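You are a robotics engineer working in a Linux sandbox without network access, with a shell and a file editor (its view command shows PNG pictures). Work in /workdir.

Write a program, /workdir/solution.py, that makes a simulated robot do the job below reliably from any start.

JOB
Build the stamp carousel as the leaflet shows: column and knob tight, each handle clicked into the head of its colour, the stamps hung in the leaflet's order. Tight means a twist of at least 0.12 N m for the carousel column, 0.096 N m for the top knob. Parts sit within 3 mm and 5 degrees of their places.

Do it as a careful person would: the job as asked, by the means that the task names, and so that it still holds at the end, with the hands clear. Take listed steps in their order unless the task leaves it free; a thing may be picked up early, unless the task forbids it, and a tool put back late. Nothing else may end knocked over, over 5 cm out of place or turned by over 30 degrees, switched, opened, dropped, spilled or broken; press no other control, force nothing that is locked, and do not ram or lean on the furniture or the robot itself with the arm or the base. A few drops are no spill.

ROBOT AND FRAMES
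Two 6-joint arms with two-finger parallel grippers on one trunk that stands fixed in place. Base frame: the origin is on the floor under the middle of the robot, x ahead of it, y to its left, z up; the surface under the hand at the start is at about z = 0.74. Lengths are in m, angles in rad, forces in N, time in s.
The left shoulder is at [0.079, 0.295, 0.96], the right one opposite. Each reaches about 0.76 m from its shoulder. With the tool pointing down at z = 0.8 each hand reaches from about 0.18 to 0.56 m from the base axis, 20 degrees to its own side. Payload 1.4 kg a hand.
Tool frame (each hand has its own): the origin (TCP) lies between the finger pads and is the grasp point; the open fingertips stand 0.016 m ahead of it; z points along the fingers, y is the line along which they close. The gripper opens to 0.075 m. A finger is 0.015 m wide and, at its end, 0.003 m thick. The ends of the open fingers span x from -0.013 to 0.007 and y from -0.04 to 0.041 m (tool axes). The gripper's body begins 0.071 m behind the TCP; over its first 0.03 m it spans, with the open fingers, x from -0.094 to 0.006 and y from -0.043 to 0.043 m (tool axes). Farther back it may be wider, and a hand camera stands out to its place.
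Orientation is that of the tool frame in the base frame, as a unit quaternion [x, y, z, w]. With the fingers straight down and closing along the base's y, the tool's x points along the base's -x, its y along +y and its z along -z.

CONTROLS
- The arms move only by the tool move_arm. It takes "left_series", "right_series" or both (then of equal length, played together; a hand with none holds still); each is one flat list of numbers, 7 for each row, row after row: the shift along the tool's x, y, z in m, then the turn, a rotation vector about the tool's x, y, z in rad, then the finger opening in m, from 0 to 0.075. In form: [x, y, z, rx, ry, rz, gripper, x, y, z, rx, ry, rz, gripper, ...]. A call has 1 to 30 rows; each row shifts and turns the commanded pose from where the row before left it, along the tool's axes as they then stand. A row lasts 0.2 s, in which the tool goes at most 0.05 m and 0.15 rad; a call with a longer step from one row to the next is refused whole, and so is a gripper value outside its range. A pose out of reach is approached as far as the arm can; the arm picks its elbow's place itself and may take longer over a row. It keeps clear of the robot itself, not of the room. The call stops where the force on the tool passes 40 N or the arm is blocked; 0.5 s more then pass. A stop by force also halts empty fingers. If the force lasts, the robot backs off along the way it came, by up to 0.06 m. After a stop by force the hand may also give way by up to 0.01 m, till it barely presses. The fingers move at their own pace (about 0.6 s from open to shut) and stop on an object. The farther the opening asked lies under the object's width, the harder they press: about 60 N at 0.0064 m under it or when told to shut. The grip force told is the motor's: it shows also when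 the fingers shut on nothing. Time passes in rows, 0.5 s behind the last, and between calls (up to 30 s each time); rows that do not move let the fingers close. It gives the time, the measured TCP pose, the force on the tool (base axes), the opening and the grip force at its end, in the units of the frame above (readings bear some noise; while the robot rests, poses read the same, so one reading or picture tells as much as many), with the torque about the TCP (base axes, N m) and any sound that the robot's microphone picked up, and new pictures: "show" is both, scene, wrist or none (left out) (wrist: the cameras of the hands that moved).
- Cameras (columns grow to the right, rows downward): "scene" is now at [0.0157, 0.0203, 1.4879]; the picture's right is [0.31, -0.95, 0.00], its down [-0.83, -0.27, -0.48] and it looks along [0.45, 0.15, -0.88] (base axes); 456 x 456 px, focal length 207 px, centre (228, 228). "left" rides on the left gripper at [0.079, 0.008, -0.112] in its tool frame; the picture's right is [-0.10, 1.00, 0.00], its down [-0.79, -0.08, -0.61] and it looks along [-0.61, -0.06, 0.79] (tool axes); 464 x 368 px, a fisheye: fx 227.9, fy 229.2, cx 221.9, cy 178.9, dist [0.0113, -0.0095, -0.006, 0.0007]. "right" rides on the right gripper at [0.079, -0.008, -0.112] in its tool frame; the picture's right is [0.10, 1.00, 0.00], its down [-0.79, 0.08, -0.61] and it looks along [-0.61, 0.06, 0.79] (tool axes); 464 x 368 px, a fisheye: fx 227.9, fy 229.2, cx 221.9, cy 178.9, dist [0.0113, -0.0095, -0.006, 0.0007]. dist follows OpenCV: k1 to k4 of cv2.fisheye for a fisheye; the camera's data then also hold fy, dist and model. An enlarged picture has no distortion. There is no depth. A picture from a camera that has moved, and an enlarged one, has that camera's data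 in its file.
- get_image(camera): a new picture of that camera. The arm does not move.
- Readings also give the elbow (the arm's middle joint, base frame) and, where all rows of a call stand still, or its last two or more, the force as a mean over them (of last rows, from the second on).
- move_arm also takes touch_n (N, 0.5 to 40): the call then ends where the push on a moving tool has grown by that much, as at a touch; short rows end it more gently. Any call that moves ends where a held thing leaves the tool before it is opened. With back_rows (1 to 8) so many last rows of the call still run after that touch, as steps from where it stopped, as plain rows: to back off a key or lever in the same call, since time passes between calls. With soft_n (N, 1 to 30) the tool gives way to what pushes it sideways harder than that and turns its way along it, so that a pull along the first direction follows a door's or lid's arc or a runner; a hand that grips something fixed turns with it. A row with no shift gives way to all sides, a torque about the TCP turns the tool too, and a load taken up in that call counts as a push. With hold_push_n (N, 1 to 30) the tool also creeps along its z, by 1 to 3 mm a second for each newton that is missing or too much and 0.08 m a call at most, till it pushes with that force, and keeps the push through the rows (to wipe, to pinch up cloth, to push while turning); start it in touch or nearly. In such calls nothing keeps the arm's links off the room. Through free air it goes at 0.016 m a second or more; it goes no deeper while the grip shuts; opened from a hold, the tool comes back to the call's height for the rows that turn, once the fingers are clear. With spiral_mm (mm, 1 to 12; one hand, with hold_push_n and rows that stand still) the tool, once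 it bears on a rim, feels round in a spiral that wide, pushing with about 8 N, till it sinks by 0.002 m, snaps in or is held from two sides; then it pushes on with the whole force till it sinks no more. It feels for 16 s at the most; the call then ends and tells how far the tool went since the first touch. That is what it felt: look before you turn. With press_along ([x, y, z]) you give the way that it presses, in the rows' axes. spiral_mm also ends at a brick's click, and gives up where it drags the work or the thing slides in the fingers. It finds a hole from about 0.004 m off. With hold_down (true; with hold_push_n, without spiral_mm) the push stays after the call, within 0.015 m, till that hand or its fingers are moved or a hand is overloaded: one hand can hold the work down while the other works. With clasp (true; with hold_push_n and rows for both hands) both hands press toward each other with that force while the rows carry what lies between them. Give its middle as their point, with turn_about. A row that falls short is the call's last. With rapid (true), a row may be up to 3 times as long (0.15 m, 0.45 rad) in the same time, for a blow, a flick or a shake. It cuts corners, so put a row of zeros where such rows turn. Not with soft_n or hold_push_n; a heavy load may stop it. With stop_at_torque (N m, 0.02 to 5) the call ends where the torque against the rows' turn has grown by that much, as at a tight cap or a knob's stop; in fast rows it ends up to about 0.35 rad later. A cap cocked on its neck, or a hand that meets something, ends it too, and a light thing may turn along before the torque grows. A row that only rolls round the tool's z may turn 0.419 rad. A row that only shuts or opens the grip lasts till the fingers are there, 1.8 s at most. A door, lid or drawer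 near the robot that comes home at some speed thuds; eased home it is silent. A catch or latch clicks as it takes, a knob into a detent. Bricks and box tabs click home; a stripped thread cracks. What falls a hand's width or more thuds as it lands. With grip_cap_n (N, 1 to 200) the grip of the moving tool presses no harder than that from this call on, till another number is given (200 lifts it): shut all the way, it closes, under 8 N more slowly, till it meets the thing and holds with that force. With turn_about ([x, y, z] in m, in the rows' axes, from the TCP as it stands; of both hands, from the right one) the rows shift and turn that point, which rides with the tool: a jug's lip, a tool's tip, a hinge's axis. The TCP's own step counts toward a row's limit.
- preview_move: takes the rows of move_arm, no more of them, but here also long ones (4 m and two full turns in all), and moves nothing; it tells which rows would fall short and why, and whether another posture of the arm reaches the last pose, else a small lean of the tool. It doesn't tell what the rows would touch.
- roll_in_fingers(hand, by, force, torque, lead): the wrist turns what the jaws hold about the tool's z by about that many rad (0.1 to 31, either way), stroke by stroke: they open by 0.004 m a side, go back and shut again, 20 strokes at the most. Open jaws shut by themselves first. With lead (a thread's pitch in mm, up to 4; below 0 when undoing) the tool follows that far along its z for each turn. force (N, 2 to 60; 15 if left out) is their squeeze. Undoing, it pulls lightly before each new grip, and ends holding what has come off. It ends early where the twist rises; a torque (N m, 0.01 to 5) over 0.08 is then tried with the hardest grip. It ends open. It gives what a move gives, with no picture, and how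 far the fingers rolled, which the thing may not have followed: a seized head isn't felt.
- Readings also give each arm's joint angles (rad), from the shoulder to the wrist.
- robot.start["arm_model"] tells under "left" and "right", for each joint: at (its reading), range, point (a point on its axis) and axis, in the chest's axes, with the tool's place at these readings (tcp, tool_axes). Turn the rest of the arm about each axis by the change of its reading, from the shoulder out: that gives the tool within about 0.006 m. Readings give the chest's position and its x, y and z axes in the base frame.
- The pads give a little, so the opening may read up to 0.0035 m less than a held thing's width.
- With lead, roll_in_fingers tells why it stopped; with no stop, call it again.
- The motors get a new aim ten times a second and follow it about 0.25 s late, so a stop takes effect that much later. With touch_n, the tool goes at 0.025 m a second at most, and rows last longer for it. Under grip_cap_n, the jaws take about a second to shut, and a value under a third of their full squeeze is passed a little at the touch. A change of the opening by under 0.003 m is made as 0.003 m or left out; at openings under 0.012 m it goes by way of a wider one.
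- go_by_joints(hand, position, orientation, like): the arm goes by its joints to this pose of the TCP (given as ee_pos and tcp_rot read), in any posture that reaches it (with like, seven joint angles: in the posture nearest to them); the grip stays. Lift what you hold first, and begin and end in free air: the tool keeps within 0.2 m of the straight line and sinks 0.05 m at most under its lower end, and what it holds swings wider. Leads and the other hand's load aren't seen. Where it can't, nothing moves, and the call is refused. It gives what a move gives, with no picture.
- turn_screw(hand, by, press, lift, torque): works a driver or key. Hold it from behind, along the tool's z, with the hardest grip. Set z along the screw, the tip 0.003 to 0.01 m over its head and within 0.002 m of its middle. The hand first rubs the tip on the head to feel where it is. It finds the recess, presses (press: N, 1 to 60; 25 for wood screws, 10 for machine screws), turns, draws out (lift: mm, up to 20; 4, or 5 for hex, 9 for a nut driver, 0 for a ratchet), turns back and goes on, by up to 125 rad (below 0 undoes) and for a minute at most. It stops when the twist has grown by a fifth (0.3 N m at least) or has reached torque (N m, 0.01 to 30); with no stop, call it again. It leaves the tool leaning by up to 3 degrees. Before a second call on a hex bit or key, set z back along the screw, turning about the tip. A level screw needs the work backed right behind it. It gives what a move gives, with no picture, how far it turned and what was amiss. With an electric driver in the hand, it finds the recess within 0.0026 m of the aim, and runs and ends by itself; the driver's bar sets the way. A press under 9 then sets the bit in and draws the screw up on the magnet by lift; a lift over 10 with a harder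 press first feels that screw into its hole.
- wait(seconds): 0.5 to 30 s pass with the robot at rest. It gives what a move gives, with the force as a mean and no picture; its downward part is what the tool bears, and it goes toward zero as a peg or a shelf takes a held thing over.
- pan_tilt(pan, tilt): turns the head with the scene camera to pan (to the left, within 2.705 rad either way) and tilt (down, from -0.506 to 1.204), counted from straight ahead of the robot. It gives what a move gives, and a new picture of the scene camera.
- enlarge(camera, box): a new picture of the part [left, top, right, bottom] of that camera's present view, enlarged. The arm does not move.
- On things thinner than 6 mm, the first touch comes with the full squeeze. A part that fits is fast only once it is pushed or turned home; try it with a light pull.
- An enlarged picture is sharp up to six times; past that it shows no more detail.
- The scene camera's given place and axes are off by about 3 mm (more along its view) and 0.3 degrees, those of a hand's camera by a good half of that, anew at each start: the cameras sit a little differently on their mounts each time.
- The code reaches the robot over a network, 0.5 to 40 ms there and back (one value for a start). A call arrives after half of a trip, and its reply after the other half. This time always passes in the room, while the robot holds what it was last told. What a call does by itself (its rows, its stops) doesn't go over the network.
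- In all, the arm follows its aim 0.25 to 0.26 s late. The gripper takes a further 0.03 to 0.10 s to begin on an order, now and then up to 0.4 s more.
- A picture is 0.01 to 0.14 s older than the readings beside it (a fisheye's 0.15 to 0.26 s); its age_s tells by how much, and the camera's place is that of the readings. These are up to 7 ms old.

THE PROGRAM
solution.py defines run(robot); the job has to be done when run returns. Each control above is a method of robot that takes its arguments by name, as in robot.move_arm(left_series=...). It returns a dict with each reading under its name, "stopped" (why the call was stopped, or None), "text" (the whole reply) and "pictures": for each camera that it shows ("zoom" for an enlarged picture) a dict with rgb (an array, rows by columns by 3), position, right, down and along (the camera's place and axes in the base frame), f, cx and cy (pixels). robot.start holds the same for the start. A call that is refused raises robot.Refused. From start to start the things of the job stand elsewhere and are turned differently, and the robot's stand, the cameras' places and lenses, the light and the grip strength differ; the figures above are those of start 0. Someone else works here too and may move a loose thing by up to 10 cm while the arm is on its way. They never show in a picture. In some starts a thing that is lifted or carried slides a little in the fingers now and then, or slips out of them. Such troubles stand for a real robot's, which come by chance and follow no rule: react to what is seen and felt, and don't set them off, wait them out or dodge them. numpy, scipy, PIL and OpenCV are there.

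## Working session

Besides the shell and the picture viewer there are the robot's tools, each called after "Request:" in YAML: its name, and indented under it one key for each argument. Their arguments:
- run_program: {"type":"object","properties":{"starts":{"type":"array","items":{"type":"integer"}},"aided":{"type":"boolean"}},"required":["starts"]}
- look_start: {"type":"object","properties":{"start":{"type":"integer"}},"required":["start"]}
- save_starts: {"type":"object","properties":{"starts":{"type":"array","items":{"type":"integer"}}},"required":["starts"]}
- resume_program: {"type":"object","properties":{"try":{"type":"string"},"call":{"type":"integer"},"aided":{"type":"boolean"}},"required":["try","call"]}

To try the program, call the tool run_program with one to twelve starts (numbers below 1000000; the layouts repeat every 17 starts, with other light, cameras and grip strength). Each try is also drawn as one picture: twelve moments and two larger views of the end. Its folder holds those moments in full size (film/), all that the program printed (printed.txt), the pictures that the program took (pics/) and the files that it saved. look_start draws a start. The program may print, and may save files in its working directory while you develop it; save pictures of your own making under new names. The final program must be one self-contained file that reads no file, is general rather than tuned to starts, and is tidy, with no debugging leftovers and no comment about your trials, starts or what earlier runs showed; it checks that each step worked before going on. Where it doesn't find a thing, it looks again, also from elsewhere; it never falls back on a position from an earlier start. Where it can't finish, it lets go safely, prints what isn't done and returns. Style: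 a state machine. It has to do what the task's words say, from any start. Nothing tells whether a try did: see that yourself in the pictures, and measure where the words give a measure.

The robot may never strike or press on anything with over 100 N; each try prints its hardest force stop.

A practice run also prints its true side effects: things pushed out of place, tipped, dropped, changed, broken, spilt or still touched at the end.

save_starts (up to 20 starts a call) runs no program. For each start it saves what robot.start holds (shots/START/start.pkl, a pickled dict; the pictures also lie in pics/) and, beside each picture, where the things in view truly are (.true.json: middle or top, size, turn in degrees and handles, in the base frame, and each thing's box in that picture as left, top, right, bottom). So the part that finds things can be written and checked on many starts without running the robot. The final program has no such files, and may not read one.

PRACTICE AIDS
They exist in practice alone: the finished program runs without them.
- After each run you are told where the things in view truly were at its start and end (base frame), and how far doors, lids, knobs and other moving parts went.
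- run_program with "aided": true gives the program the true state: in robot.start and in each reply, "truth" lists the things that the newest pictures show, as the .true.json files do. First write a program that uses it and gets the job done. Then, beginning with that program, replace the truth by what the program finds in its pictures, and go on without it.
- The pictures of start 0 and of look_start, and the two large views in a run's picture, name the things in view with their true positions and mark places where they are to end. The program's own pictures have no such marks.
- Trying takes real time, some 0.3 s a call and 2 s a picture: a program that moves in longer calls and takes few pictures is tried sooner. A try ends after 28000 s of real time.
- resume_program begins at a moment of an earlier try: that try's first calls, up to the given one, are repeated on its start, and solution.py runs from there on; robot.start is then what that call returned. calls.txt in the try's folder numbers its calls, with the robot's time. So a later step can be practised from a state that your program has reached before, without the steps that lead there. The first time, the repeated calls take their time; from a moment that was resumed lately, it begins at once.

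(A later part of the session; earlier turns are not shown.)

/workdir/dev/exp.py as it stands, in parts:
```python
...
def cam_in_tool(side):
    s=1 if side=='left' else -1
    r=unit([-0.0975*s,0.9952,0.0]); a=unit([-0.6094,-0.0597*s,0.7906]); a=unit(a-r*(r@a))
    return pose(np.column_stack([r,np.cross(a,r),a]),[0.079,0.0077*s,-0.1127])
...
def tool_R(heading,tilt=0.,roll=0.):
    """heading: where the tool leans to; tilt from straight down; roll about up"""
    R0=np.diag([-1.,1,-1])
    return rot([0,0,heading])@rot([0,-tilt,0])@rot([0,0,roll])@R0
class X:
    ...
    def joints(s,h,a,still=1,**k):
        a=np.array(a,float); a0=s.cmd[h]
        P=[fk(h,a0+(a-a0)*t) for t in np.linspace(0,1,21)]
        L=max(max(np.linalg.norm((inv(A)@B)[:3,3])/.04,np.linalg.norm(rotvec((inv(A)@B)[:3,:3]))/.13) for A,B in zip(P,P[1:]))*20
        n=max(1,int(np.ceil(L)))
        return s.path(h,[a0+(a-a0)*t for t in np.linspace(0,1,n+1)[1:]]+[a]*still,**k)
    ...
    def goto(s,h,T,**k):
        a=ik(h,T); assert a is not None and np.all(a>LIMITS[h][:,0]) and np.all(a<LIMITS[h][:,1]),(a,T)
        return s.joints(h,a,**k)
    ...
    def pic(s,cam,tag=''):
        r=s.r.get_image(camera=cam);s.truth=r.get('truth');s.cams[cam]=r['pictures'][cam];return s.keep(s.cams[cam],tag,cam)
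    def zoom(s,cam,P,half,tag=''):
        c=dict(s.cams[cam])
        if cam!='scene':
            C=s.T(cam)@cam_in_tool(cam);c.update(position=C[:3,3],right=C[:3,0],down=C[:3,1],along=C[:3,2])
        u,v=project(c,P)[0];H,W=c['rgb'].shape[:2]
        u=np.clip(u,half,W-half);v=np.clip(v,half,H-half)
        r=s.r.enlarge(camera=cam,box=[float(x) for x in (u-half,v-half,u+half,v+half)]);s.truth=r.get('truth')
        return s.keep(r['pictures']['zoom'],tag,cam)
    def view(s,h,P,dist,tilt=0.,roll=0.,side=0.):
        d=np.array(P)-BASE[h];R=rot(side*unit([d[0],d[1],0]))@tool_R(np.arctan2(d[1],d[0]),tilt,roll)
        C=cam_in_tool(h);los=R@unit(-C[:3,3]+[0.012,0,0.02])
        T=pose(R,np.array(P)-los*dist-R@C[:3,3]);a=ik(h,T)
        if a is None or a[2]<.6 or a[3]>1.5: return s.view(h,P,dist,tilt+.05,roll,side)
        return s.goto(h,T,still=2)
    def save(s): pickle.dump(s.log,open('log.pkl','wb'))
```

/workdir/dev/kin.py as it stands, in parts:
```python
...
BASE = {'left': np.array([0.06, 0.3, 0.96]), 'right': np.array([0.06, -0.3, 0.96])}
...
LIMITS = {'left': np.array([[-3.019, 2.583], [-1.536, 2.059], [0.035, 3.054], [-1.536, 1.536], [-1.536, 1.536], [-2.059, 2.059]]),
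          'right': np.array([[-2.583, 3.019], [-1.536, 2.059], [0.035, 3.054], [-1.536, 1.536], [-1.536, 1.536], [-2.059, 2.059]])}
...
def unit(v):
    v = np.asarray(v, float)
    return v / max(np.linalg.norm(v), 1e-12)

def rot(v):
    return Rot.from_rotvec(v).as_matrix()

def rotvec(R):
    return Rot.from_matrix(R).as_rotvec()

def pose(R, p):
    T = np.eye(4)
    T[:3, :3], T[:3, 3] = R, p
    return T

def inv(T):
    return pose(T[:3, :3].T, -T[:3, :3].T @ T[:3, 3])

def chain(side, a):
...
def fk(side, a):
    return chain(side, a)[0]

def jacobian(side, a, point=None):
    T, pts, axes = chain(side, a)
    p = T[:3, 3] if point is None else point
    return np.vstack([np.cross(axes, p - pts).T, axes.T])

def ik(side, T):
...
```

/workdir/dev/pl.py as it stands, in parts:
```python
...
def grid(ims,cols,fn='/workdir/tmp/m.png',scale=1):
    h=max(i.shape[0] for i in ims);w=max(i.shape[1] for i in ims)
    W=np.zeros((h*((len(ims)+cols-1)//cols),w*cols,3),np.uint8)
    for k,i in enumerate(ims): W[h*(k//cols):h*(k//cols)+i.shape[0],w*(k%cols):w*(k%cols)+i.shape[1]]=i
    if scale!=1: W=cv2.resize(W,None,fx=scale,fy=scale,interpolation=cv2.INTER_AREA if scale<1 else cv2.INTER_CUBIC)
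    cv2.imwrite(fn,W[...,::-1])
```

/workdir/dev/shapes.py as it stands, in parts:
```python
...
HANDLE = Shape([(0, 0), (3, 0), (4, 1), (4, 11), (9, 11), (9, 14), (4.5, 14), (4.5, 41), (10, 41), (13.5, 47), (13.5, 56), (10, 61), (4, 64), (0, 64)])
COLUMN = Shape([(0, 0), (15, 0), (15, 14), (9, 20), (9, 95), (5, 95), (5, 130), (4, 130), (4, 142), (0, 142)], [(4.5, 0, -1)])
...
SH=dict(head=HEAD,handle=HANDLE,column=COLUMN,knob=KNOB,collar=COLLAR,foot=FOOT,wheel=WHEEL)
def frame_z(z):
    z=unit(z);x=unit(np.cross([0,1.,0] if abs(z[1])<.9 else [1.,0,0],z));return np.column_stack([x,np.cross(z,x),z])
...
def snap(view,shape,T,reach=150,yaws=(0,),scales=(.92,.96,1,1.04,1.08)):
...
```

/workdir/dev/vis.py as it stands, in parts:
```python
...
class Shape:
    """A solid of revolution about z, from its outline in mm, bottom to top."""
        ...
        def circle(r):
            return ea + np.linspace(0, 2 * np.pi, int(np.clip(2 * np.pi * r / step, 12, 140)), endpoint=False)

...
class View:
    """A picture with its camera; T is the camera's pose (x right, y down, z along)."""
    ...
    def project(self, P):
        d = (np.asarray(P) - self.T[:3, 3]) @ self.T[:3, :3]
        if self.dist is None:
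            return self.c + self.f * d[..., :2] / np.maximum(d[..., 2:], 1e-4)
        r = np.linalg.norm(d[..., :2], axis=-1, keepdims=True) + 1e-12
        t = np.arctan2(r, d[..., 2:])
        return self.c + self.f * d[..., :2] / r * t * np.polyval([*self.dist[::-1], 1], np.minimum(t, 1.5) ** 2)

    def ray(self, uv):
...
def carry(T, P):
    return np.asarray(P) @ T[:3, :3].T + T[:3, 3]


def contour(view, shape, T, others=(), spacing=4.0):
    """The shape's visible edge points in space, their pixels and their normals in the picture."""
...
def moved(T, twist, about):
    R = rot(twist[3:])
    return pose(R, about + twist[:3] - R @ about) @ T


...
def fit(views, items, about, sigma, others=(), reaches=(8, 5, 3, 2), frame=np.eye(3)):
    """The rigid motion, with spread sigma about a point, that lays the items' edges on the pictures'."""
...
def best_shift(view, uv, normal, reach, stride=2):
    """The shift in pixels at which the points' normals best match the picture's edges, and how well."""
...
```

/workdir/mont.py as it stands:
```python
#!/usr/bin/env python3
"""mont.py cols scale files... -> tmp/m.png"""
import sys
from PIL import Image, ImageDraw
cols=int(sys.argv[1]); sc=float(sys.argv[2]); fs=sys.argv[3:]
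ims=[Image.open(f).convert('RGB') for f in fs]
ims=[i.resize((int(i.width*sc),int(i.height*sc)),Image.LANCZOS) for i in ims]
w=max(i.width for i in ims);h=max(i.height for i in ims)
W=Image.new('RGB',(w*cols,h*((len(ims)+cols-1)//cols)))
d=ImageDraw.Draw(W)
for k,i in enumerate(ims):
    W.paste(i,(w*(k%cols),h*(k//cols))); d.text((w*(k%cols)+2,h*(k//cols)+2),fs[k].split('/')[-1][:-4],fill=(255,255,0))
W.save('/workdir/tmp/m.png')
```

View /workdir/tmp/m.png

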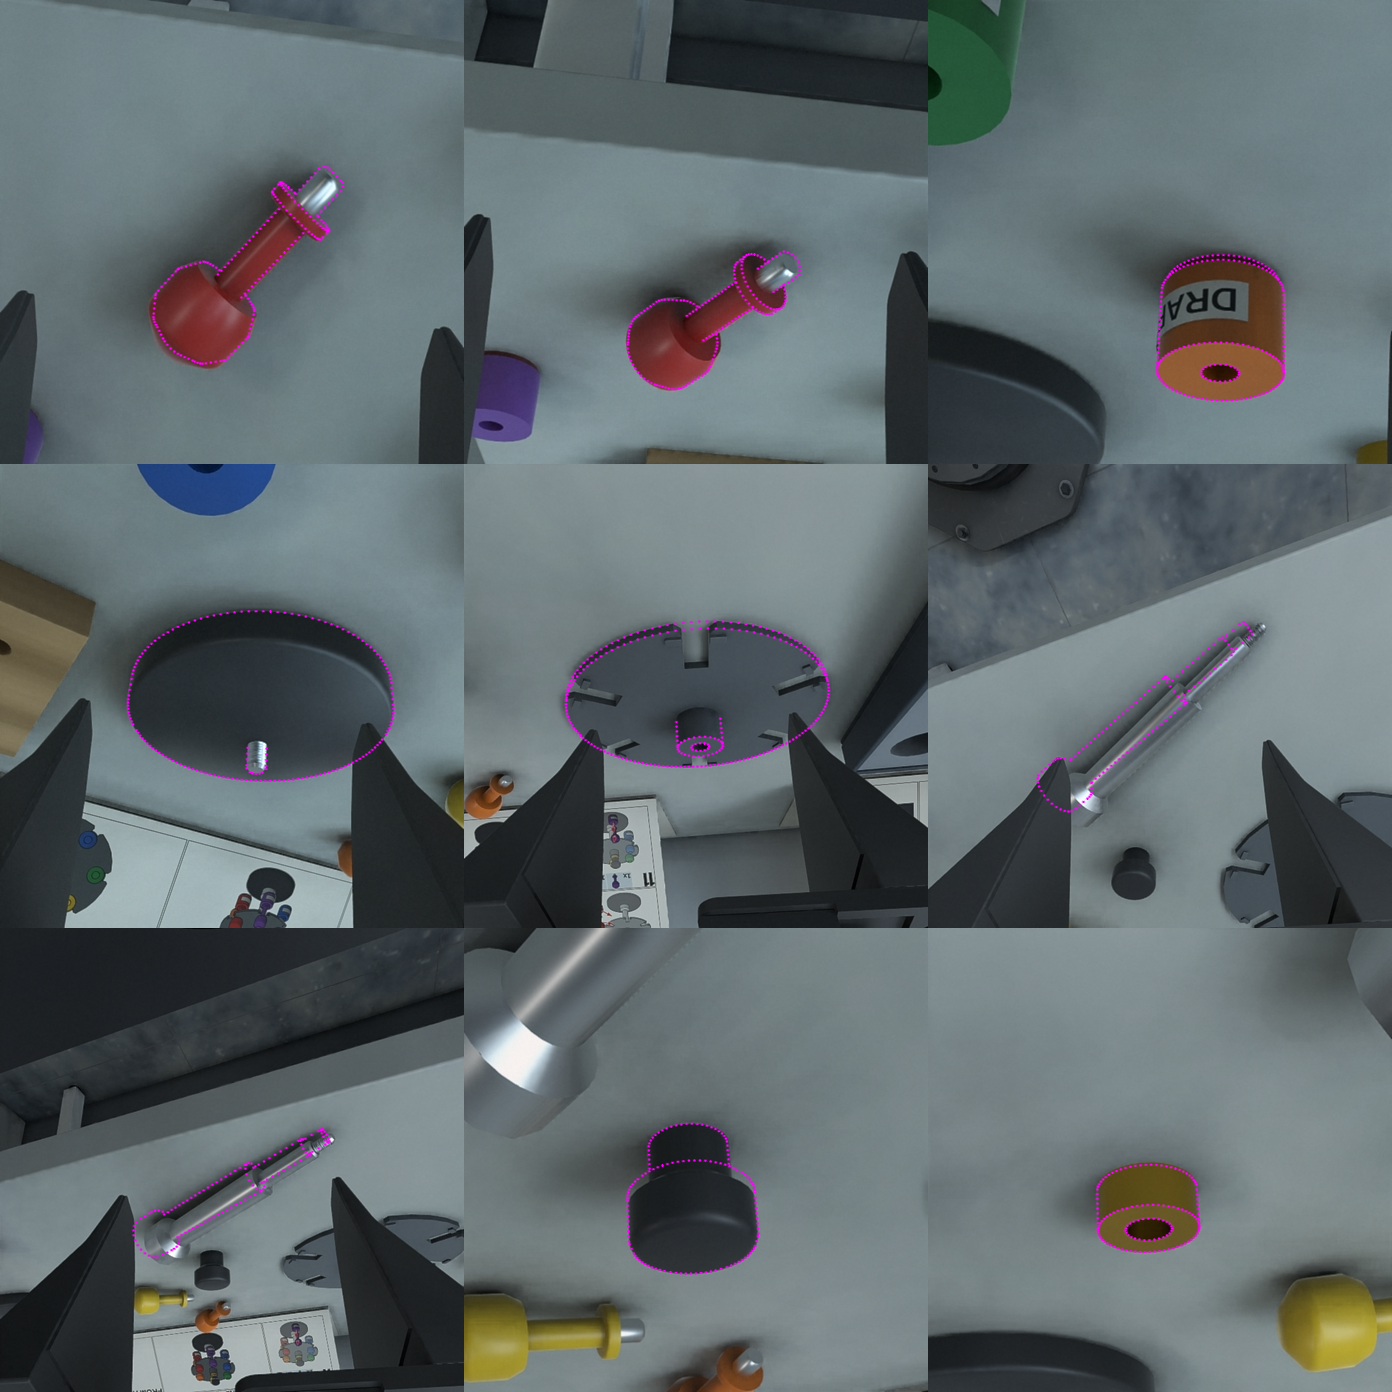

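```bash
cd /workdir/dev; cat > rect.py <<'EOF'
from shapes import *
def rectify(v,T,z0,z1,r,ppm,shape=None):
    e=carry(inv(T),v.T[:3,3]);x=unit([-e[1],e[0],0])
    Z,R=np.meshgrid(np.arange(z0,z1,1/ppm),np.arange(-r,r,1/ppm))
    P=(R[...,None]*x+Z[...,None]*[0,0,1.])/1000
    uv=v.project(carry(T,P)).astype(np.float32)
    im=cv2.remap(v.rgb,uv[...,0],uv[...,1],cv2.INTER_CUBIC)
    im=np.clip(255*(im/255.)**.7,0,255).astype(np.uint8)
    for z in range(int(np.ceil(z0/5))*5,int(z1),5):
        u=int((z-z0)*ppm);cv2.line(im,(u,0),(u,8),(0,0,0));cv2.putText(im,str(z),(u-8,20),0,.35,(0,0,0))
        for q in range(-int(r//5)*5,int(r),5): cv2.circle(im,(u,int((q+r)*ppm)),1,(0,255,255),-1)
    if shape is not None:
        for sg in (1,-1):
            for a,b in shape.outline*1000: cv2.circle(im,(int((b-z0)*ppm),int((sg*a+r)*ppm)),2,(255,0,255),-1)
    return im
EOF
cat > t.py <<'EOF'
from rect import *
from pl import *
import pickle
out=pickle.load(open('/workdir/tmp/init.pkl','rb'))
def crop(i,box,s): 
    im=out[i][1]['rgb'][box[1]:box[3],box[0]:box[2]]
    return cv2.resize(np.clip(255*(im/255.)**.7,0,255).astype(np.uint8),None,fx=s,fy=s,interpolation=cv2.INTER_CUBIC)
a=rectify(View(out[0][1]),out[0][2],-4,72,18,9,HANDLE)
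b=rectify(View(out[17][1]),out[17][2],-5,148,19,9,COLUMN)
c=crop(11,(0,330,200,464),3);d=crop(9,(130,190,350,345),2.6);e=crop(7,(110,150,360,260),2.7)
W=np.zeros((1100,1380,3),np.uint8)
def put(im,x,y): W[y:y+im.shape[0],x:x+im.shape[1]]=im[:W.shape[0]-y,:W.shape[1]-x]
put(a,0,0);put(e,700,0);put(b,0,330);put(c,0,690);put(d,620,690)
grid([W],1)
EOF
python3 t.py
```

```text
(no output)
```

View /workdir/tmp/m.png

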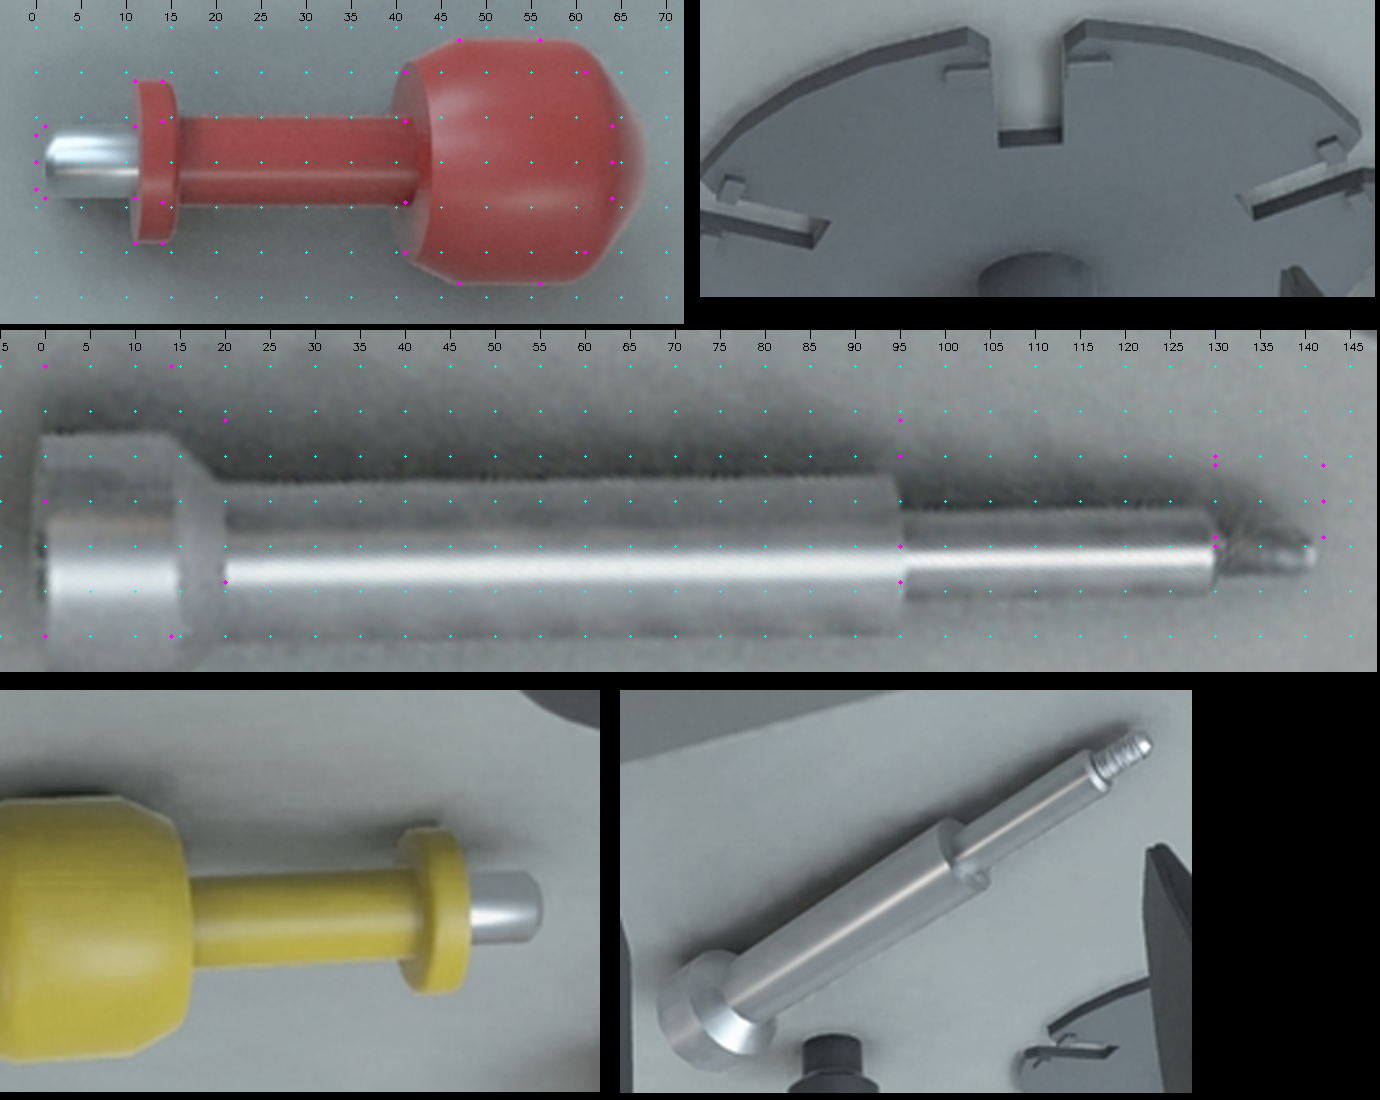

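```bash
cd /workdir/dev; cat > t.py <<'EOF'
from kin import *
import pickle
np.set_printoptions(precision=3,suppress=True,linewidth=170)
log=pickle.load(open('../runs/006_start1/log.pkl','rb'))
E=[];Tq=[]
for tag,path,q,r in log:
    if tag in('gbj',): continue
    E.append(q-path[-1]);Tq.append(jacobian('right',q).T@np.r_[r['right_wrist_force'],r['right_ft_torque']])
E=np.array(E);Tq=np.array(Tq)
for j in range(6):
    A=np.c_[E[:,j],np.ones(len(E))];x=np.linalg.lstsq(A,Tq[:,j],rcond=None)[0];print(j+1,x,np.std(Tq[:,j]-A@x))
EOF
python3 t.py
cat > ../solution.py <<'EOF'
import sys; sys.path.insert(0,'/workdir/dev')
from exp import *
def run(robot):
    x=X(robot)
    rng=np.random.default_rng(3)
    try:
        x.joints('left',[1.0,0,1.5,1.3,0,0]); x.joints('right',[-0.9,0,1.5,1.3,0,0])
        for X_ in (0.36,0.6):
            for Y in (-.25,-.03,.19,.41): x.zoom('scene',[X_,Y,.75],38,'map')
        for h,y0,y1 in (('right',-.25,.05),('left',0.05,.35)):
            n=0
            while n<36:
                P=np.array([rng.uniform(.36,.52),rng.uniform(y0,y1),rng.uniform(.83,.92)]);d=P-BASE[h]
                R=rot(rng.uniform(-.6,.6)*unit([d[0],d[1],0]))@tool_R(np.arctan2(d[1],d[0]),rng.uniform(-.35,.7),rng.uniform(-1.7,1.7))
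                T=pose(R,P);a=ik(h,T)
                if a is None or a[2]<.5 or np.any(a<LIMITS[h][:,0]+.1) or np.any(a>LIMITS[h][:,1]-.1): continue
                C=T@cam_in_tool(h)
                if C[2,3]<.86 or C[2,2]>-.5 or C[0,3]>.55: continue
                mid=(a+x.cmd[h])/2
                if min(fk(h,mid)[2,3],(fk(h,mid)@cam_in_tool(h))[2,3]-.03)<.82: continue
                x.joints(h,a,still=3);x.pic(h,'cal');n+=1
                if n%9==0:
                    for sg in (1,-1):
                        x.joints(h,a+sg*.06);x.joints(h,a,still=3);x.pic(h,'play%d'%sg)
            x.joints(h,[1.0 if h=='left' else -.9,0,1.5,1.3,0,0])
        for op in (.075,.05,.025,0):
            x.open['left']=op;x.joints('left',x.cmd['left'],still=5);p=x.pic('left','finger');p['open']=x.last['left_opening']
            p=x.zoom('left',x.T('left')[:3]@[-.01,0,-.01,1],110,'finger');p['open']=x.last['left_opening']
        x.open['left']=.075
        x.goto('left',pose(tool_R(-1.5,1.0,0),[0.38,0.16,1.0]),still=2)
        for roll,op in ((0,.075),(-.8,.075),(-1.0,.02),(.8,.075)):
            x.open['right']=op
            x.goto('right',pose(tool_R(0,0,roll),[0.38,-0.06,.93]),still=4)
            p=x.zoom('left',x.T('right')[:3]@[-.02,0,-.07,1],100,'other');p['open']=x.last['right_opening']
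    finally: x.save()
EOF
```

```text
1 [44.947  0.019] 0.2671382596379465
2 [23.343  0.26 ] 0.8336323488905911
3 [77.17 -0.  ] 1.0230714309145994
4 [0.741 0.112] 1.0034647279578188
5 [10.226  0.019] 0.13124598746084717
6 [ 4.189 -0.013] 0.1257080500062672
```

Request:
run_program:
  starts: [1]
  aided: true

```text
start 1: the program ran to its end; ended at 350 s after 225 calls; force stops 0; side effects: none; picture: runs/009_start1/film.png
truly, at the start (base frame, m): carousel foot middle [0.51, -0.04, 0.757], turned 93.0 degrees; stamp wheel middle [0.518, 0.316, 0.752], turned 177.0 degrees; brass collar middle [0.428, 0.088, 0.745], turned 137.0 degrees; stamp head middle [0.318, -0.199, 0.752], turned 176.0 degrees; stamp head middle [0.393, -0.025, 0.752], turned -3.0 degrees; stamp head middle [0.417, -0.193, 0.752], turned -134.0 degrees; stamp head middle [0.358, -0.126, 0.752], turned -45.0 degrees; stamp head middle [0.413, -0.122, 0.752], turned 12.0 degrees; stamp head middle [0.428, -0.358, 0.752], turned 51.0 degrees; carousel column middle [0.355, 0.236, 0.751], turned -179.0 degrees; top knob middle [0.452, 0.186, 0.754], turned -18.0 degrees; stamp handle middle [0.357, -0.284, 0.752], turned -165.0 degrees; stamp handle middle [0.599, 0.133, 0.752], turned -155.0 degrees; stamp handle middle [0.515, 0.109, 0.752], turned -27.0 degrees; stamp handle middle [0.725, -0.24, 0.752], turned 107.0 degrees; stamp handle middle [0.547, -0.315, 0.752], turned -177.0 degrees
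truly, at the end (base frame, m): carousel foot middle [0.51, -0.04, 0.757], turned 93.0 degrees; stamp wheel middle [0.518, 0.316, 0.752], turned 177.0 degrees; brass collar middle [0.428, 0.088, 0.745], turned 137.0 degrees; stamp head middle [0.318, -0.199, 0.752], turned 176.0 degrees; stamp head middle [0.393, -0.025, 0.752], turned -3.0 degrees; stamp head middle [0.417, -0.193, 0.752], turned -134.0 degrees; stamp head middle [0.358, -0.126, 0.752], turned -45.0 degrees; stamp head middle [0.413, -0.122, 0.752], turned 12.0 degrees; stamp head middle [0.428, -0.358, 0.752], turned 51.0 degrees; carousel column middle [0.355, 0.236, 0.751], turned -179.0 degrees; top knob middle [0.452, 0.186, 0.754], turned -18.0 degrees; stamp handle middle [0.357, -0.284, 0.752], turned -165.0 degrees; stamp handle middle [0.599, 0.133, 0.752], turned -155.0 degrees; stamp handle middle [0.515, 0.109, 0.752], turned -27.0 degrees; stamp handle middle [0.725, -0.24, 0.752], turned 107.0 degrees; stamp handle middle [0.547, -0.315, 0.752], turned -177.0 degrees
```

```bash
cd /workdir; R=$(ls -d runs/* | tail -1); ./mont.py 3 1 $(ls $R/pics/*zoom.png | tail -8 | sed -n '1p;4,8p')
```

```text
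(no output)
```

View /workdir/tmp/m.png

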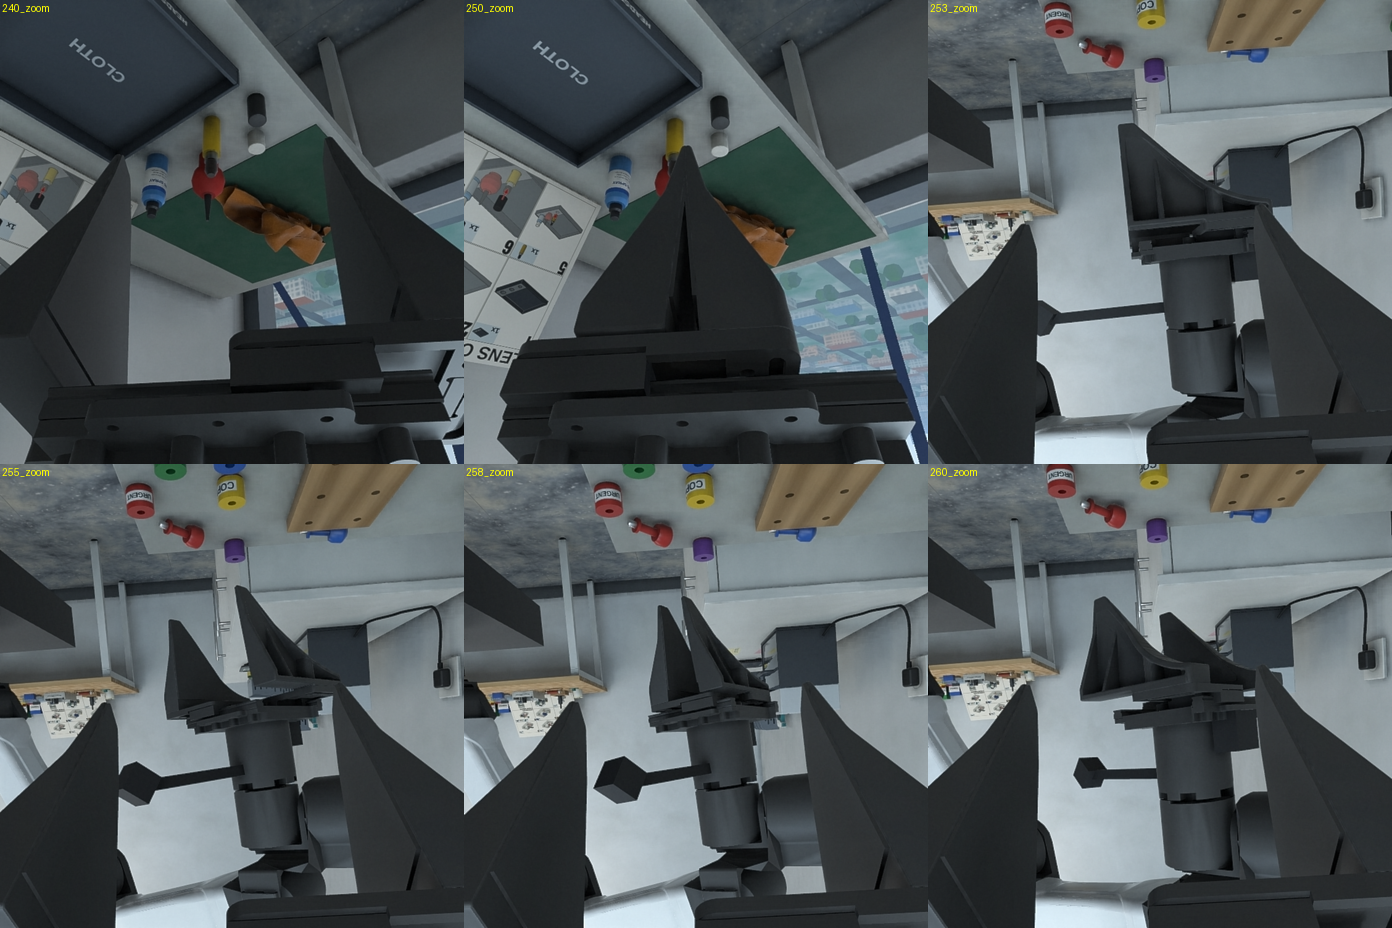

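```bash
cd /workdir/dev; cat > t.py <<'EOF'
from kin import *
import pickle
from scipy.optimize import least_squares
np.set_printoptions(precision=3,suppress=True,linewidth=170)
log=pickle.load(open('../runs/006_start1/log.pkl','rb'))
log=[l for l in log if l[0]!='gbj']
E=np.array([l[2]-l[1][-1] for l in log]);J=np.array([jacobian('right',l[2]) for l in log])
F=np.array([l[3].get('right_mean force',l[3]['right_wrist_force']) for l in log]);M=np.array([l[3]['right_ft_torque'] for l in log])
print(F.std(0),M.std(0))
for name,G,Y in (('F full',np.array([np.linalg.inv(j.T)[:3] for j in J]),F),('F pos',np.array([np.linalg.pinv(j[:3].T) for j in J]),F),('M full',np.array([np.linalg.inv(j.T)[3:] for j in J]),M),('M rot',np.array([np.linalg.pinv(j[3:].T) for j in J]),M)):
    A=(G*E[:,None,:]).reshape(-1,6);k=np.linalg.lstsq(A,Y.ravel(),rcond=None)[0];print(name,k,(Y-(A@k).reshape(-1,3)).std(0))
EOF
python3 t.py
cat > shapes.py.new <<'EOF'
HANDLE = Shape([(0, 0), (2.6, 0), (3.9, 1.4), (3.9, 10), (9, 10), (9, 14), (4.8, 14), (4.8, 39), (10.5, 39), (13.1, 45), (13.1, 56), (10, 60.5), (0, 64)])
COLUMN = Shape([(0, 0), (15, 0), (15, 14), (9, 20), (9, 95), (5, 95), (5, 129), (4.2, 130), (3, 130), (3, 141), (2.2, 142), (0, 142)], [(4.5, 0, -1)])
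KNOB = Shape([(0, 0), (9.5, 0), (9.5, 14), (14, 14), (15, 15.5), (15, 25), (14.3, 27), (12.5, 28), (0, 28)])
EOF
python3 - <<'EOF'
s=open('/workdir/dev/shapes.py').read().split('\n')
for l in open('/workdir/dev/shapes.py.new').read().strip().split('\n'):
    s=[l if x.startswith(l.split('=')[0]+'=') else x for x in s]
open('/workdir/dev/shapes.py','w').write('\n'.join(s))
EOF
rm shapes.py.new
cat > t2.py <<'EOF'
from shapes import *
from pl import *
import pickle,time
np.set_printoptions(precision=4,suppress=True,linewidth=170)
log=pickle.load(open('../runs/009_start1/log.pkl','rb'))
TT={}
for p in log:
    for t in p['truth'] or []: TT[(t['name'].split()[-1],tuple(np.round(t['centre'],2)))]=t
print(len(TT))
views=[View(p) for p in log if p['tag']=='map']
items=[]
for (n,_),t in TT.items():
    if n not in SH: print(n,t);continue
    s=SH[n];tl=np.radians(t['tilt']);R=frame_z([np.sin(tl),0,np.cos(tl)]);items.append([n,s,pose(R,t['centre']-R[:,2]*s.length/2),t])
up=[(s,T) for n,s,T,t in items if not t['tilt']]
M,sup,H=fit(views,up,np.array([.45,0,.75]),[.005]*3+[.005]*3,reaches=(12,8,5,3,2,2));print(M,sup)
for v in views: v.T=inv(M)@v.T
for it in items:
    n,s,T,t=it;c=carry(T,[0,0,s.length/2])
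    if t['tilt']:
        v=min(views,key=lambda v:np.linalg.norm(v.project(c)-228))
        sc,T=snap(v,s,T,2,np.arange(0,6.28,.05),(1,))
    M,sup,H=fit(views,[(s,T)],c,[.001,.001,.0001,.003,.003,.1],reaches=(3,2,2))
    it[2]=T=M@T;print(n,round(sup,2),(carry(T,[0,0,s.length/2])-t['centre'])*1000,T[:3,2],t['yaw'])
pickle.dump([(n,T) for n,s,T,t in items],open('/workdir/tmp/map1.pkl','wb'))
EOF
python3 t2.py
```

```text
[4.012 1.373 2.055] [0.043 0.067 0.067]
F full [ 34.113  40.132  32.955 -19.601  15.526  -2.393] [2.255 0.788 0.938]
F pos [ 50.154  47.962 102.849  -2.677   5.428  71.066] [2.941 0.943 1.422]
M full [ 3.16  -0.151 -0.725  2.265  4.911  4.837] [0.028 0.037 0.029]
M rot [ 4.312 -0.833  3.715 13.416  7.122  8.493] [0.027 0.032 0.027]
17
[[ 1.     -0.0004  0.0019  0.0027]
 [ 0.0004  1.     -0.001   0.001 ]
 [-0.0019  0.001   1.     -0.0018]
 [ 0.      0.      0.      1.    ]] 0.896804835924007
foot 0.92 [ 0.7821  0.0492 -0.0045] [ 0.0011 -0.0003  1.    ] 93.0
wheel 0.87 [-0.0078  0.1087 -0.0126] [0.0026 0.0014 1.    ] 177.0
collar 0.94 [-0.0656 -0.2173 -0.0023] [0. 0. 1.] 137.0
head 0.89 [-0.2797  0.1307 -0.002 ] [-0.0001 -0.      1.    ] 176.0
head 0.91 [ 0.0833 -0.4436 -0.0002] [ 0. -0.  1.] -3.0
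head 0.91 [ 0.2411 -0.2059  0.0002] [-0.     -0.0001  1.    ] -134.0
head 0.9 [-0.2384  0.344  -0.003 ] [-0.0001  0.0001  1.    ] -45.0
head 0.91 [-0.151  -0.2818 -0.0031] [-0.0001  0.0001  1.    ] 12.0
head 0.94 [ 0.0597  0.0044 -0.0009] [-0.0001  0.0001  1.    ] 51.0
column 0.88 [-0.2122  0.4538 -0.0891] [-0.4377  0.8965 -0.0688] -179.0
knob 0.95 [-0.4884 -0.182  -0.0042] [0. 0. 1.] -18.0
handle 0.87 [-0.3617  0.2264 -0.4636] [ 0.8018 -0.5852  0.1209] -165.0
handle 0.73 [ 0.4713 -0.8879  0.3687] [ 0.6289 -0.7677  0.1229] -155.0
handle 0.9 [-0.4516  0.1753 -0.3102] [-0.66   -0.7414  0.1216] -27.0
handle 0.79 [-0.2755 -0.5385 -0.4681] [ 0.2671 -0.9559  0.1222] 107.0
handle 0.77 [-0.1699  0.9985  0.2682] [0.9915 0.0433 0.1229] -177.0
handle 0.87 [ 0.2116 -0.3688  0.1996] [0.9921 0.0251 0.1227] -178.0
```

```bash
cd /workdir/dev; cat > hand.py <<'EOF'
from shapes import *
from exp import cam_in_tool
# slices through a finger: z, x of the front edge, x of the back edge, y of the inner and the outer face (mm)
FINGER = np.array([(16, 4, -6, 0, 2.5), (5, 5, -12, 0, 4.5), (-10, 5, -21, 0, 8), (-33, 6, -49, 1, 19), (-50, 6, -84, 2, 27), (-62, 6, -97, 2, 29)]) / 1000
def hand_blocks(opening):
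    blocks = []
    for s in (1, -1):
        rings = [[(x, s * (opening / 2 + y), z) for x in (x0, x1) for y in (y0, y1)] for z, x0, x1, y0, y1 in FINGER]
        blocks += [np.array(a + b) for a, b in zip(rings, rings[1:])]
    blocks.append(np.array([(x, y, z) for x in (0.006, -0.097) for y in (-0.055, 0.055) for z in (-0.06, -0.085)]))
    return blocks
def blind(view, T, opening, grow=3):
    mask = np.zeros(view.rgb.shape[:2], np.uint8)
    for b in hand_blocks(opening):
        pts = np.concatenate([b] + [(b[:, None] * t + b * (1 - t)).reshape(-1, 3) for t in (0.5, 0.25)])
        uv = view.project(carry(T, pts))
        cv2.fillConvexPoly(mask, cv2.convexHull(np.clip(uv, -5000, 5000).round().astype(np.int32)), 1)
    return cv2.dilate(mask, np.ones((2 * grow + 1,) * 2, np.uint8)) > 0
EOF
cat > t.py <<'EOF'
from hand import *
from pl import *
import pickle
log=pickle.load(open('../runs/009_start1/log.pkl','rb'))
ims=[]
for p in [p for p in log if p['tag']=='finger'][1::2]:
    v=View(p);m=blind(v,v.T@inv(cam_in_tool('left')),p['open'],0)
    im=np.clip(255*(v.rgb/255.)**.6,0,255).astype(np.uint8);e=cv2.morphologyEx(m.astype(np.uint8),cv2.MORPH_GRADIENT,np.ones((2,2),np.uint8))>0;im[e]=(255,0,255);ims.append(im);print(p['open'])
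grid([ims[0],ims[2],ims[3]],3)
EOF
python3 t.py
cat > t2.py <<'EOF'
from hand import *
from pl import *
import pickle,time
np.set_printoptions(precision=1,suppress=True,linewidth=170)
log=pickle.load(open('../runs/009_start1/log.pkl','rb'))
items=[(SH[n],T) for n,T in pickle.load(open('/workdir/tmp/map1.pkl','rb')) if n!='column']
out=[]
for p in log:
    if p['tag'] not in ('cal','play1','play-1'): continue
    h=p['hand'];v=View(p);v.blind=blind(v,v.T@inv(cam_in_tool(h)),.075,4);v.blind[290:]=True
    eye=v.T[:3,3].copy();best=None
    for roll in np.radians([-6,-3,0,3,6]):
        v.T=moved(v.told,np.r_[0,0,0,v.told[:3,2]*roll],eye)
        C=[contour(v,s,T,spacing=3) for s,T in items];uv=np.vstack([c[1] for c in C]);n=np.vstack([c[2] for c in C])
        if len(uv)<30: continue
        d,sc=best_shift(v,uv,n,36,1)
        if best is None or sc>best[0]:
            u=uv.mean(0);best=(sc,moved(v.T,np.r_[0,0,0,np.cross(v.ray(u+d),v.ray(u))],eye))
    if best is None: continue
    v.T=best[1]
    M,sup,H=fit([v],items,eye,[.015]*3+[.05]*3,reaches=(12,10,8,5,3,2,2))
    v.T=inv(M)@v.T
    sd=np.sqrt(np.diag(np.linalg.inv(H+np.eye(6)*1e-3)))
    Tr=v.told@inv(cam_in_tool(h));Tt=v.T@inv(cam_in_tool(h))
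    out.append(dict(h=h,tag=p['tag'],q=p['q'][h],cmd=p['cmd'][h],told=v.told,true=v.T,sup=sup,H=H,sd=sd))
    if p['tag']!='cal' or len(out)%3==0: print(h[0],p['tag'],round(sup,2),'dp',(Tt[:3,3]-Tr[:3,3])*1000,'dr',np.degrees(rotvec(Tt[:3,:3]@Tr[:3,:3].T)),'sd',(sd*1000).max().round(1))
pickle.dump(out,open('/workdir/tmp/loc1.pkl','wb'))
EOF
time python3 t2.py
```

```text
0.0751
0.05
0.0252
0.0
r cal 0.86 dp [-1.  -0.3  0.9] dr [-4.   4.4 -0.9] sd 5.0
r cal 0.89 dp [  2.4  -5.1 -12. ] dr [-4.4  4.  -2.9] sd 5.5
r cal 0.86 dp [  4.8 -14.5   1.1] dr [-5.1 -0.  -1.9] sd 4.9
r play1 0.88 dp [  5.4 -14.6   1.2] dr [-5.1 -0.1 -1.8] sd 4.2
r play-1 0.87 dp [  6.2 -15.6   1.9] dr [-5.  -0.2 -2.4] sd 5.7
r cal 0.9 dp [ 1.3 -5.5 -7.7] dr [-3.7  3.3 -2.6] sd 6.4
r cal 0.89 dp [ 1.4 -5.8  1.8] dr [-4.2  2.  -1.7] sd 4.3
r cal 0.78 dp [-0.1 -1.4 -7.5] dr [-1.9  3.9 -2.4] sd 5.5
r play1 0.79 dp [-0.3 -3.4 -0.4] dr [-3.6  2.6 -1.7] sd 5.5
r play-1 0.84 dp [ 0.1 -4.9  0.9] dr [-3.6  2.  -2.2] sd 7.2
r cal 0.86 dp [ 0.7 -8.4 -2. ] dr [-5.4  2.  -1.7] sd 4.3
r cal 0.88 dp [-0.4 -8.6 -5.5] dr [-4.   2.9 -2.9] sd 5.5
r cal 0.87 dp [ -4.  -15.8  -7.6] dr [-4.7  3.  -2.7] sd 6.1
r play1 0.84 dp [-2.6 -3.6  1.7] dr [-3.9  2.7 -1.7] sd 4.9
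r play-1 0.87 dp [-1.5 -5.   2.2] dr [-3.8  2.1 -2.2] sd 5.5
r cal 0.86 dp [ 1.4 -3.7 -8.4] dr [-3.3  3.8 -2.6] sd 6.9
r cal 0.84 dp [  0.  -13.9  -5. ] dr [-4.6  2.6 -2.9] sd 5.6
r cal 0.88 dp [ 2.2 -1.3 -6.7] dr [-2.5  5.1 -2.1] sd 4.5
r play1 0.86 dp [ 2.4 -0.7 -6. ] dr [-2.4  5.2 -2. ] sd 5.0
r play-1 0.88 dp [ 3.3 -2.9 -6.2] dr [-2.1  5.  -2.8] sd 4.9
l cal 0.84 dp [ 0.4  3.3 -0.8] dr [ 1.5  1.3 -1.2] sd 7.1
l cal 0.89 dp [-1.3 -2.8  2.3] dr [-0.2  0.4 -1.1] sd 15.6
l cal 0.9 dp [0.2 6.8 0.3] dr [ 0.6  1.3 -0.9] sd 4.0
l play1 0.89 dp [0.5 3.5 1.9] dr [-0.7  0.7 -0.7] sd 8.7
l play-1 0.89 dp [1.  2.6 2.1] dr [-0.9  0.5 -1.1] sd 9.4
l cal 0.84 dp [ 0.8  4.4 -1.1] dr [ 0.5  0.9 -0.7] sd 6.4
l cal 0.75 dp [-2.6  1.2 -2.9] dr [ 0.8  1.6 -1. ] sd 8.4
l cal 0.88 dp [2.2 4.4 0.1] dr [ 1.3  0.9 -1. ] sd 4.6
l play1 0.84 dp [-2.2  5.7  0. ] dr [ 0.5  1.2 -0.9] sd 7.8
l play-1 0.91 dp [-2.9  4.2  0.7] dr [ 0.4  1.1 -1.3] sd 7.9
l cal 0.83 dp [ 4.9  4.1 -0.4] dr [ 0.6  0.9 -0.8] sd 4.5
l cal 0.85 dp [ 0.6 -1.3  0.3] dr [ 0.8  1.1 -1.1] sd 15.4
l cal 0.86 dp [2.2 0.5 0.3] dr [-0.1  1.1 -1.4] sd 10.8
l play1 0.84 dp [ 2.2  2.9 -0.1] dr [ 0.2  1.2 -1. ] sd 10.4
l play-1 0.88 dp [ 1.9 -0.   0.4] dr [ 0.   1.  -1.4] sd 10.8
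l cal 0.77 dp [-3.  -1.6 -0.2] dr [-0.1  1.5 -1.5] sd 9.8
l cal 0.89 dp [0.3 5.  0.8] dr [ 0.8  1.8 -0.8] sd 5.9
l cal 0.84 dp [-1.4  3.7  0. ] dr [ 0.3  1.6 -1.2] sd 5.5
l play1 0.87 dp [ 0.1  8.2 -2.4] dr [ 0.8  1.2 -1. ] sd 4.1
l play-1 0.84 dp [-0.3  6.5 -1.7] dr [ 0.6  1.1 -1.4] sd 4.0
real	0m30.519s
user	0m30.199s
sys	0m0.512s
```

View /workdir/tmp/m.png

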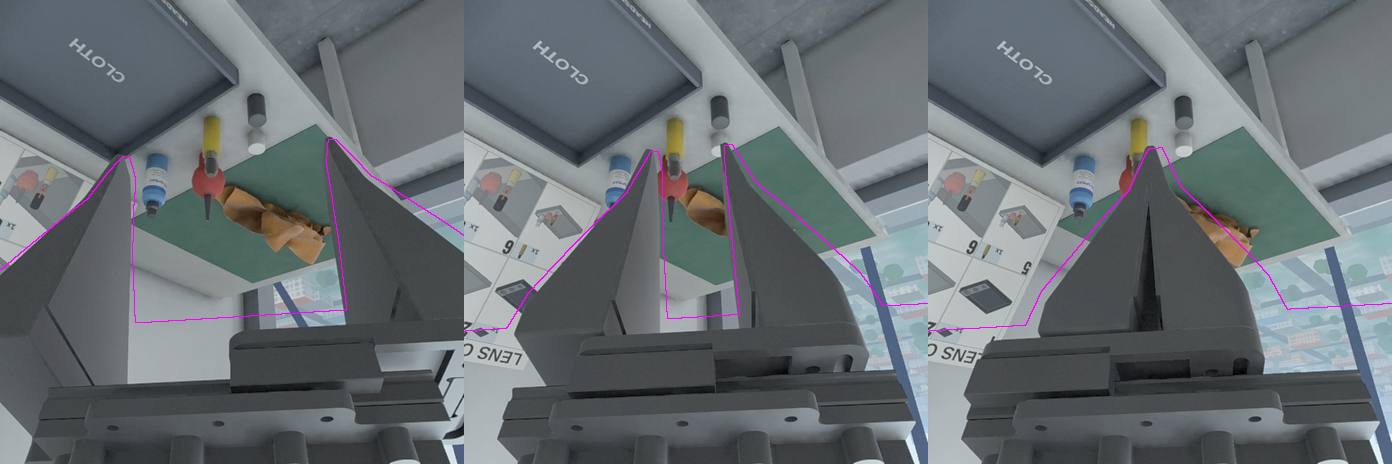

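```bash
cd /workdir/dev; cat > t.py <<'EOF'
from hand import *
import pickle
from scipy.optimize import least_squares
np.set_printoptions(precision=1,suppress=True,linewidth=190)
out=pickle.load(open('/workdir/tmp/loc1.pkl','rb'))
def grav(h,a):
    T,pts,ax=chain(h,a)
    coms=[((pts[1]+pts[2])/2,1.3,1),((pts[2]+pts[3])/2,1.0,2),((pts[3]+pts[4])/2,.45,3),(pts[4]+T[:3,2]*.02,.35,4),(carry(T,[-.04,0,-.08]),.7,5)]
    return np.array([sum(m*9.81*np.cross(c-pts[j],-UP)@ax[j] for c,m,k in coms if k>=j) for j in range(6)])
for h in ('right','left'):
    D=[o for o in out if o['h']==h and o['sup']>.7]
    for o in D:
        o['g']=grav(h,o['q']); o['s']=np.clip((o['cmd']-o['q'])/.006,-1,1)
        o['L']=np.linalg.cholesky(np.linalg.inv(np.linalg.inv(o['H']*9+np.eye(6))+np.diag([.0003**2]*3+[.001**2]*3))).T
    def res(x,use,raw=False):
        x=x*use;R=[]
        for o in D:
            dq=x[:6]+x[6:12]*o['g']+x[12:18]*np.tanh(o['g']/.1)+x[18:24]*o['s']+x[36:42]*(o['q']-[0,.5,1.5,1,0,0])
            C=cam_in_tool(h);Tr=o['told']@inv(C);q=ik(h,Tr)
            T=fk(h,q+dq)@C@pose(rot(x[27:30]),x[24:27]);T=moved(T,x[30:36],BASE[h])
            if raw:
                A,B=T@inv(C),o['true']@inv(C);R.append(np.r_[B[:3,3]-A[:3,3],rotvec(B[:3,:3]@A[:3,:3].T)])
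            else: R.append(o['L']@np.r_[o['true'][:3,3]-T[:3,3],rotvec(o['true'][:3,:3]@T[:3,:3].T)])
        return np.array(R) if raw else np.r_[np.ravel(R),x/np.r_[[.05]*6,[.02]*6,[.01]*12,[.002]*3,[.003]*3,[.004]*3,[.01]*3,[.02]*6]]
    for name,u in (('off+cam',(1,0,0,0,1,0,0)),('+comp',(1,1,0,0,1,0,0)),('+play',(1,1,1,1,1,0,0)),('+base',(1,1,1,1,1,1,0)),('+scale',(1,1,1,1,1,0,1))):
        use=np.repeat(u,6);s=least_squares(res,np.zeros(42),args=(use,),loss='soft_l1',x_scale=.01)
        R=res(s.x,use,True);print(h,name,round(s.cost),np.median(np.abs(R),0)*1480)
        if name in('+play','+scale'): print((s.x*use).reshape(-1,6)*1000)
    print('g',np.mean([o['g'] for o in D],0),np.std([o['g'] for o in D],0))
EOF
time python3 t.py
```

```text
right off+cam 1213 [5.1 4.4 2.6 4.8 7.2 3.8]
right +comp 913 [2.8 4.1 1.4 5.5 5.6 3.7]
right +play 792 [2.6 3.8 0.8 5.7 4.3 2.1]
[[ -0.7  97.8 -94.3  92.5 -50.  -34.3]
 [ -0.   -3.6   1.2   7.7   3.9  -3.6]
 [ -0.    1.8  -1.8   5.5  -1.5 -19.4]
 [ -3.7  -1.5  -0.7  -1.8  -2.2  -1.7]
 [  0.8   0.7  -3.2   4.2   0.4   0.2]
 [  0.    0.    0.    0.    0.    0. ]
 [  0.    0.   -0.    0.   -0.    0. ]]
right +base 216 [0.7 0.6 0.5 2.2 3.3 1.4]
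right +scale 633 [1.4 1.1 0.7 5.  5.9 8. ]
[[  10.7   78.6 -115.3   93.7  -50.8  -32.9]
 [  -0.    -1.7    6.1   15.   -82.7   -3.4]
 [   0.     1.7   -1.9    2.4    1.8  -15.8]
 [  -3.3   -1.7   -1.1   -1.6   -1.9   -3.5]
 [   1.7    1.9   -2.7    2.1    0.8    0.3]
 [  -0.    -0.     0.     0.    -0.     0. ]
 [ -29.3    1.4   14.8   13.2  -43.7    7.1]]
g [ 0.   9.9  5.   0.2 -0.   0. ] [0.  1.7 0.3 0.3 0.2 0. ]
left off+cam 498 [1.3 2.6 0.9 3.5 4.3 4.9]
left +comp 414 [1.2 2.4 0.8 4.5 4.7 4.6]
left +play 284 [0.6 2.2 0.6 3.3 3.3 2.3]
[[  6.7  18.  -30.7  23.1  -3.7 -27.4]
 [  0.   -0.3   2.4   9.1  -9.9  -1.5]
 [ -0.    0.7  -1.1   0.5   0.4  -3.8]
 [ -3.9  -1.2  -0.2   0.1  -1.4  -1.9]
 [  1.6   0.4  -0.8   1.1  -1.3  -1.4]
 [ -0.    0.   -0.   -0.    0.    0. ]
 [ -0.   -0.   -0.   -0.   -0.   -0. ]]
left +base 131 [0.6 0.6 0.6 2.1 2.5 1.7]
left +scale 238 [0.6 1.4 0.6 3.2 4.4 2.6]
[[  3.6  21.  -47.3  24.6  -3.5 -27. ]
 [ -0.   -0.3   5.3   5.2 -21.3  -3.4]
 [  0.    0.8  -1.4   0.9   0.7 -14.8]
 [ -3.3  -1.3  -0.3   0.2  -1.2  -1.6]
 [  1.7   0.8  -1.7   1.   -1.5  -1.6]
 [ -0.   -0.    0.   -0.    0.    0. ]
 [ -8.6   6.9   8.5   4.1  -8.1  -0.8]]
g [ 0.   9.1  4.8  0.2 -0.   0. ] [0.  1.6 0.4 0.4 0.2 0. ]
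real	1m9.399s
user	1m27.702s
sys	0m0.068s
```

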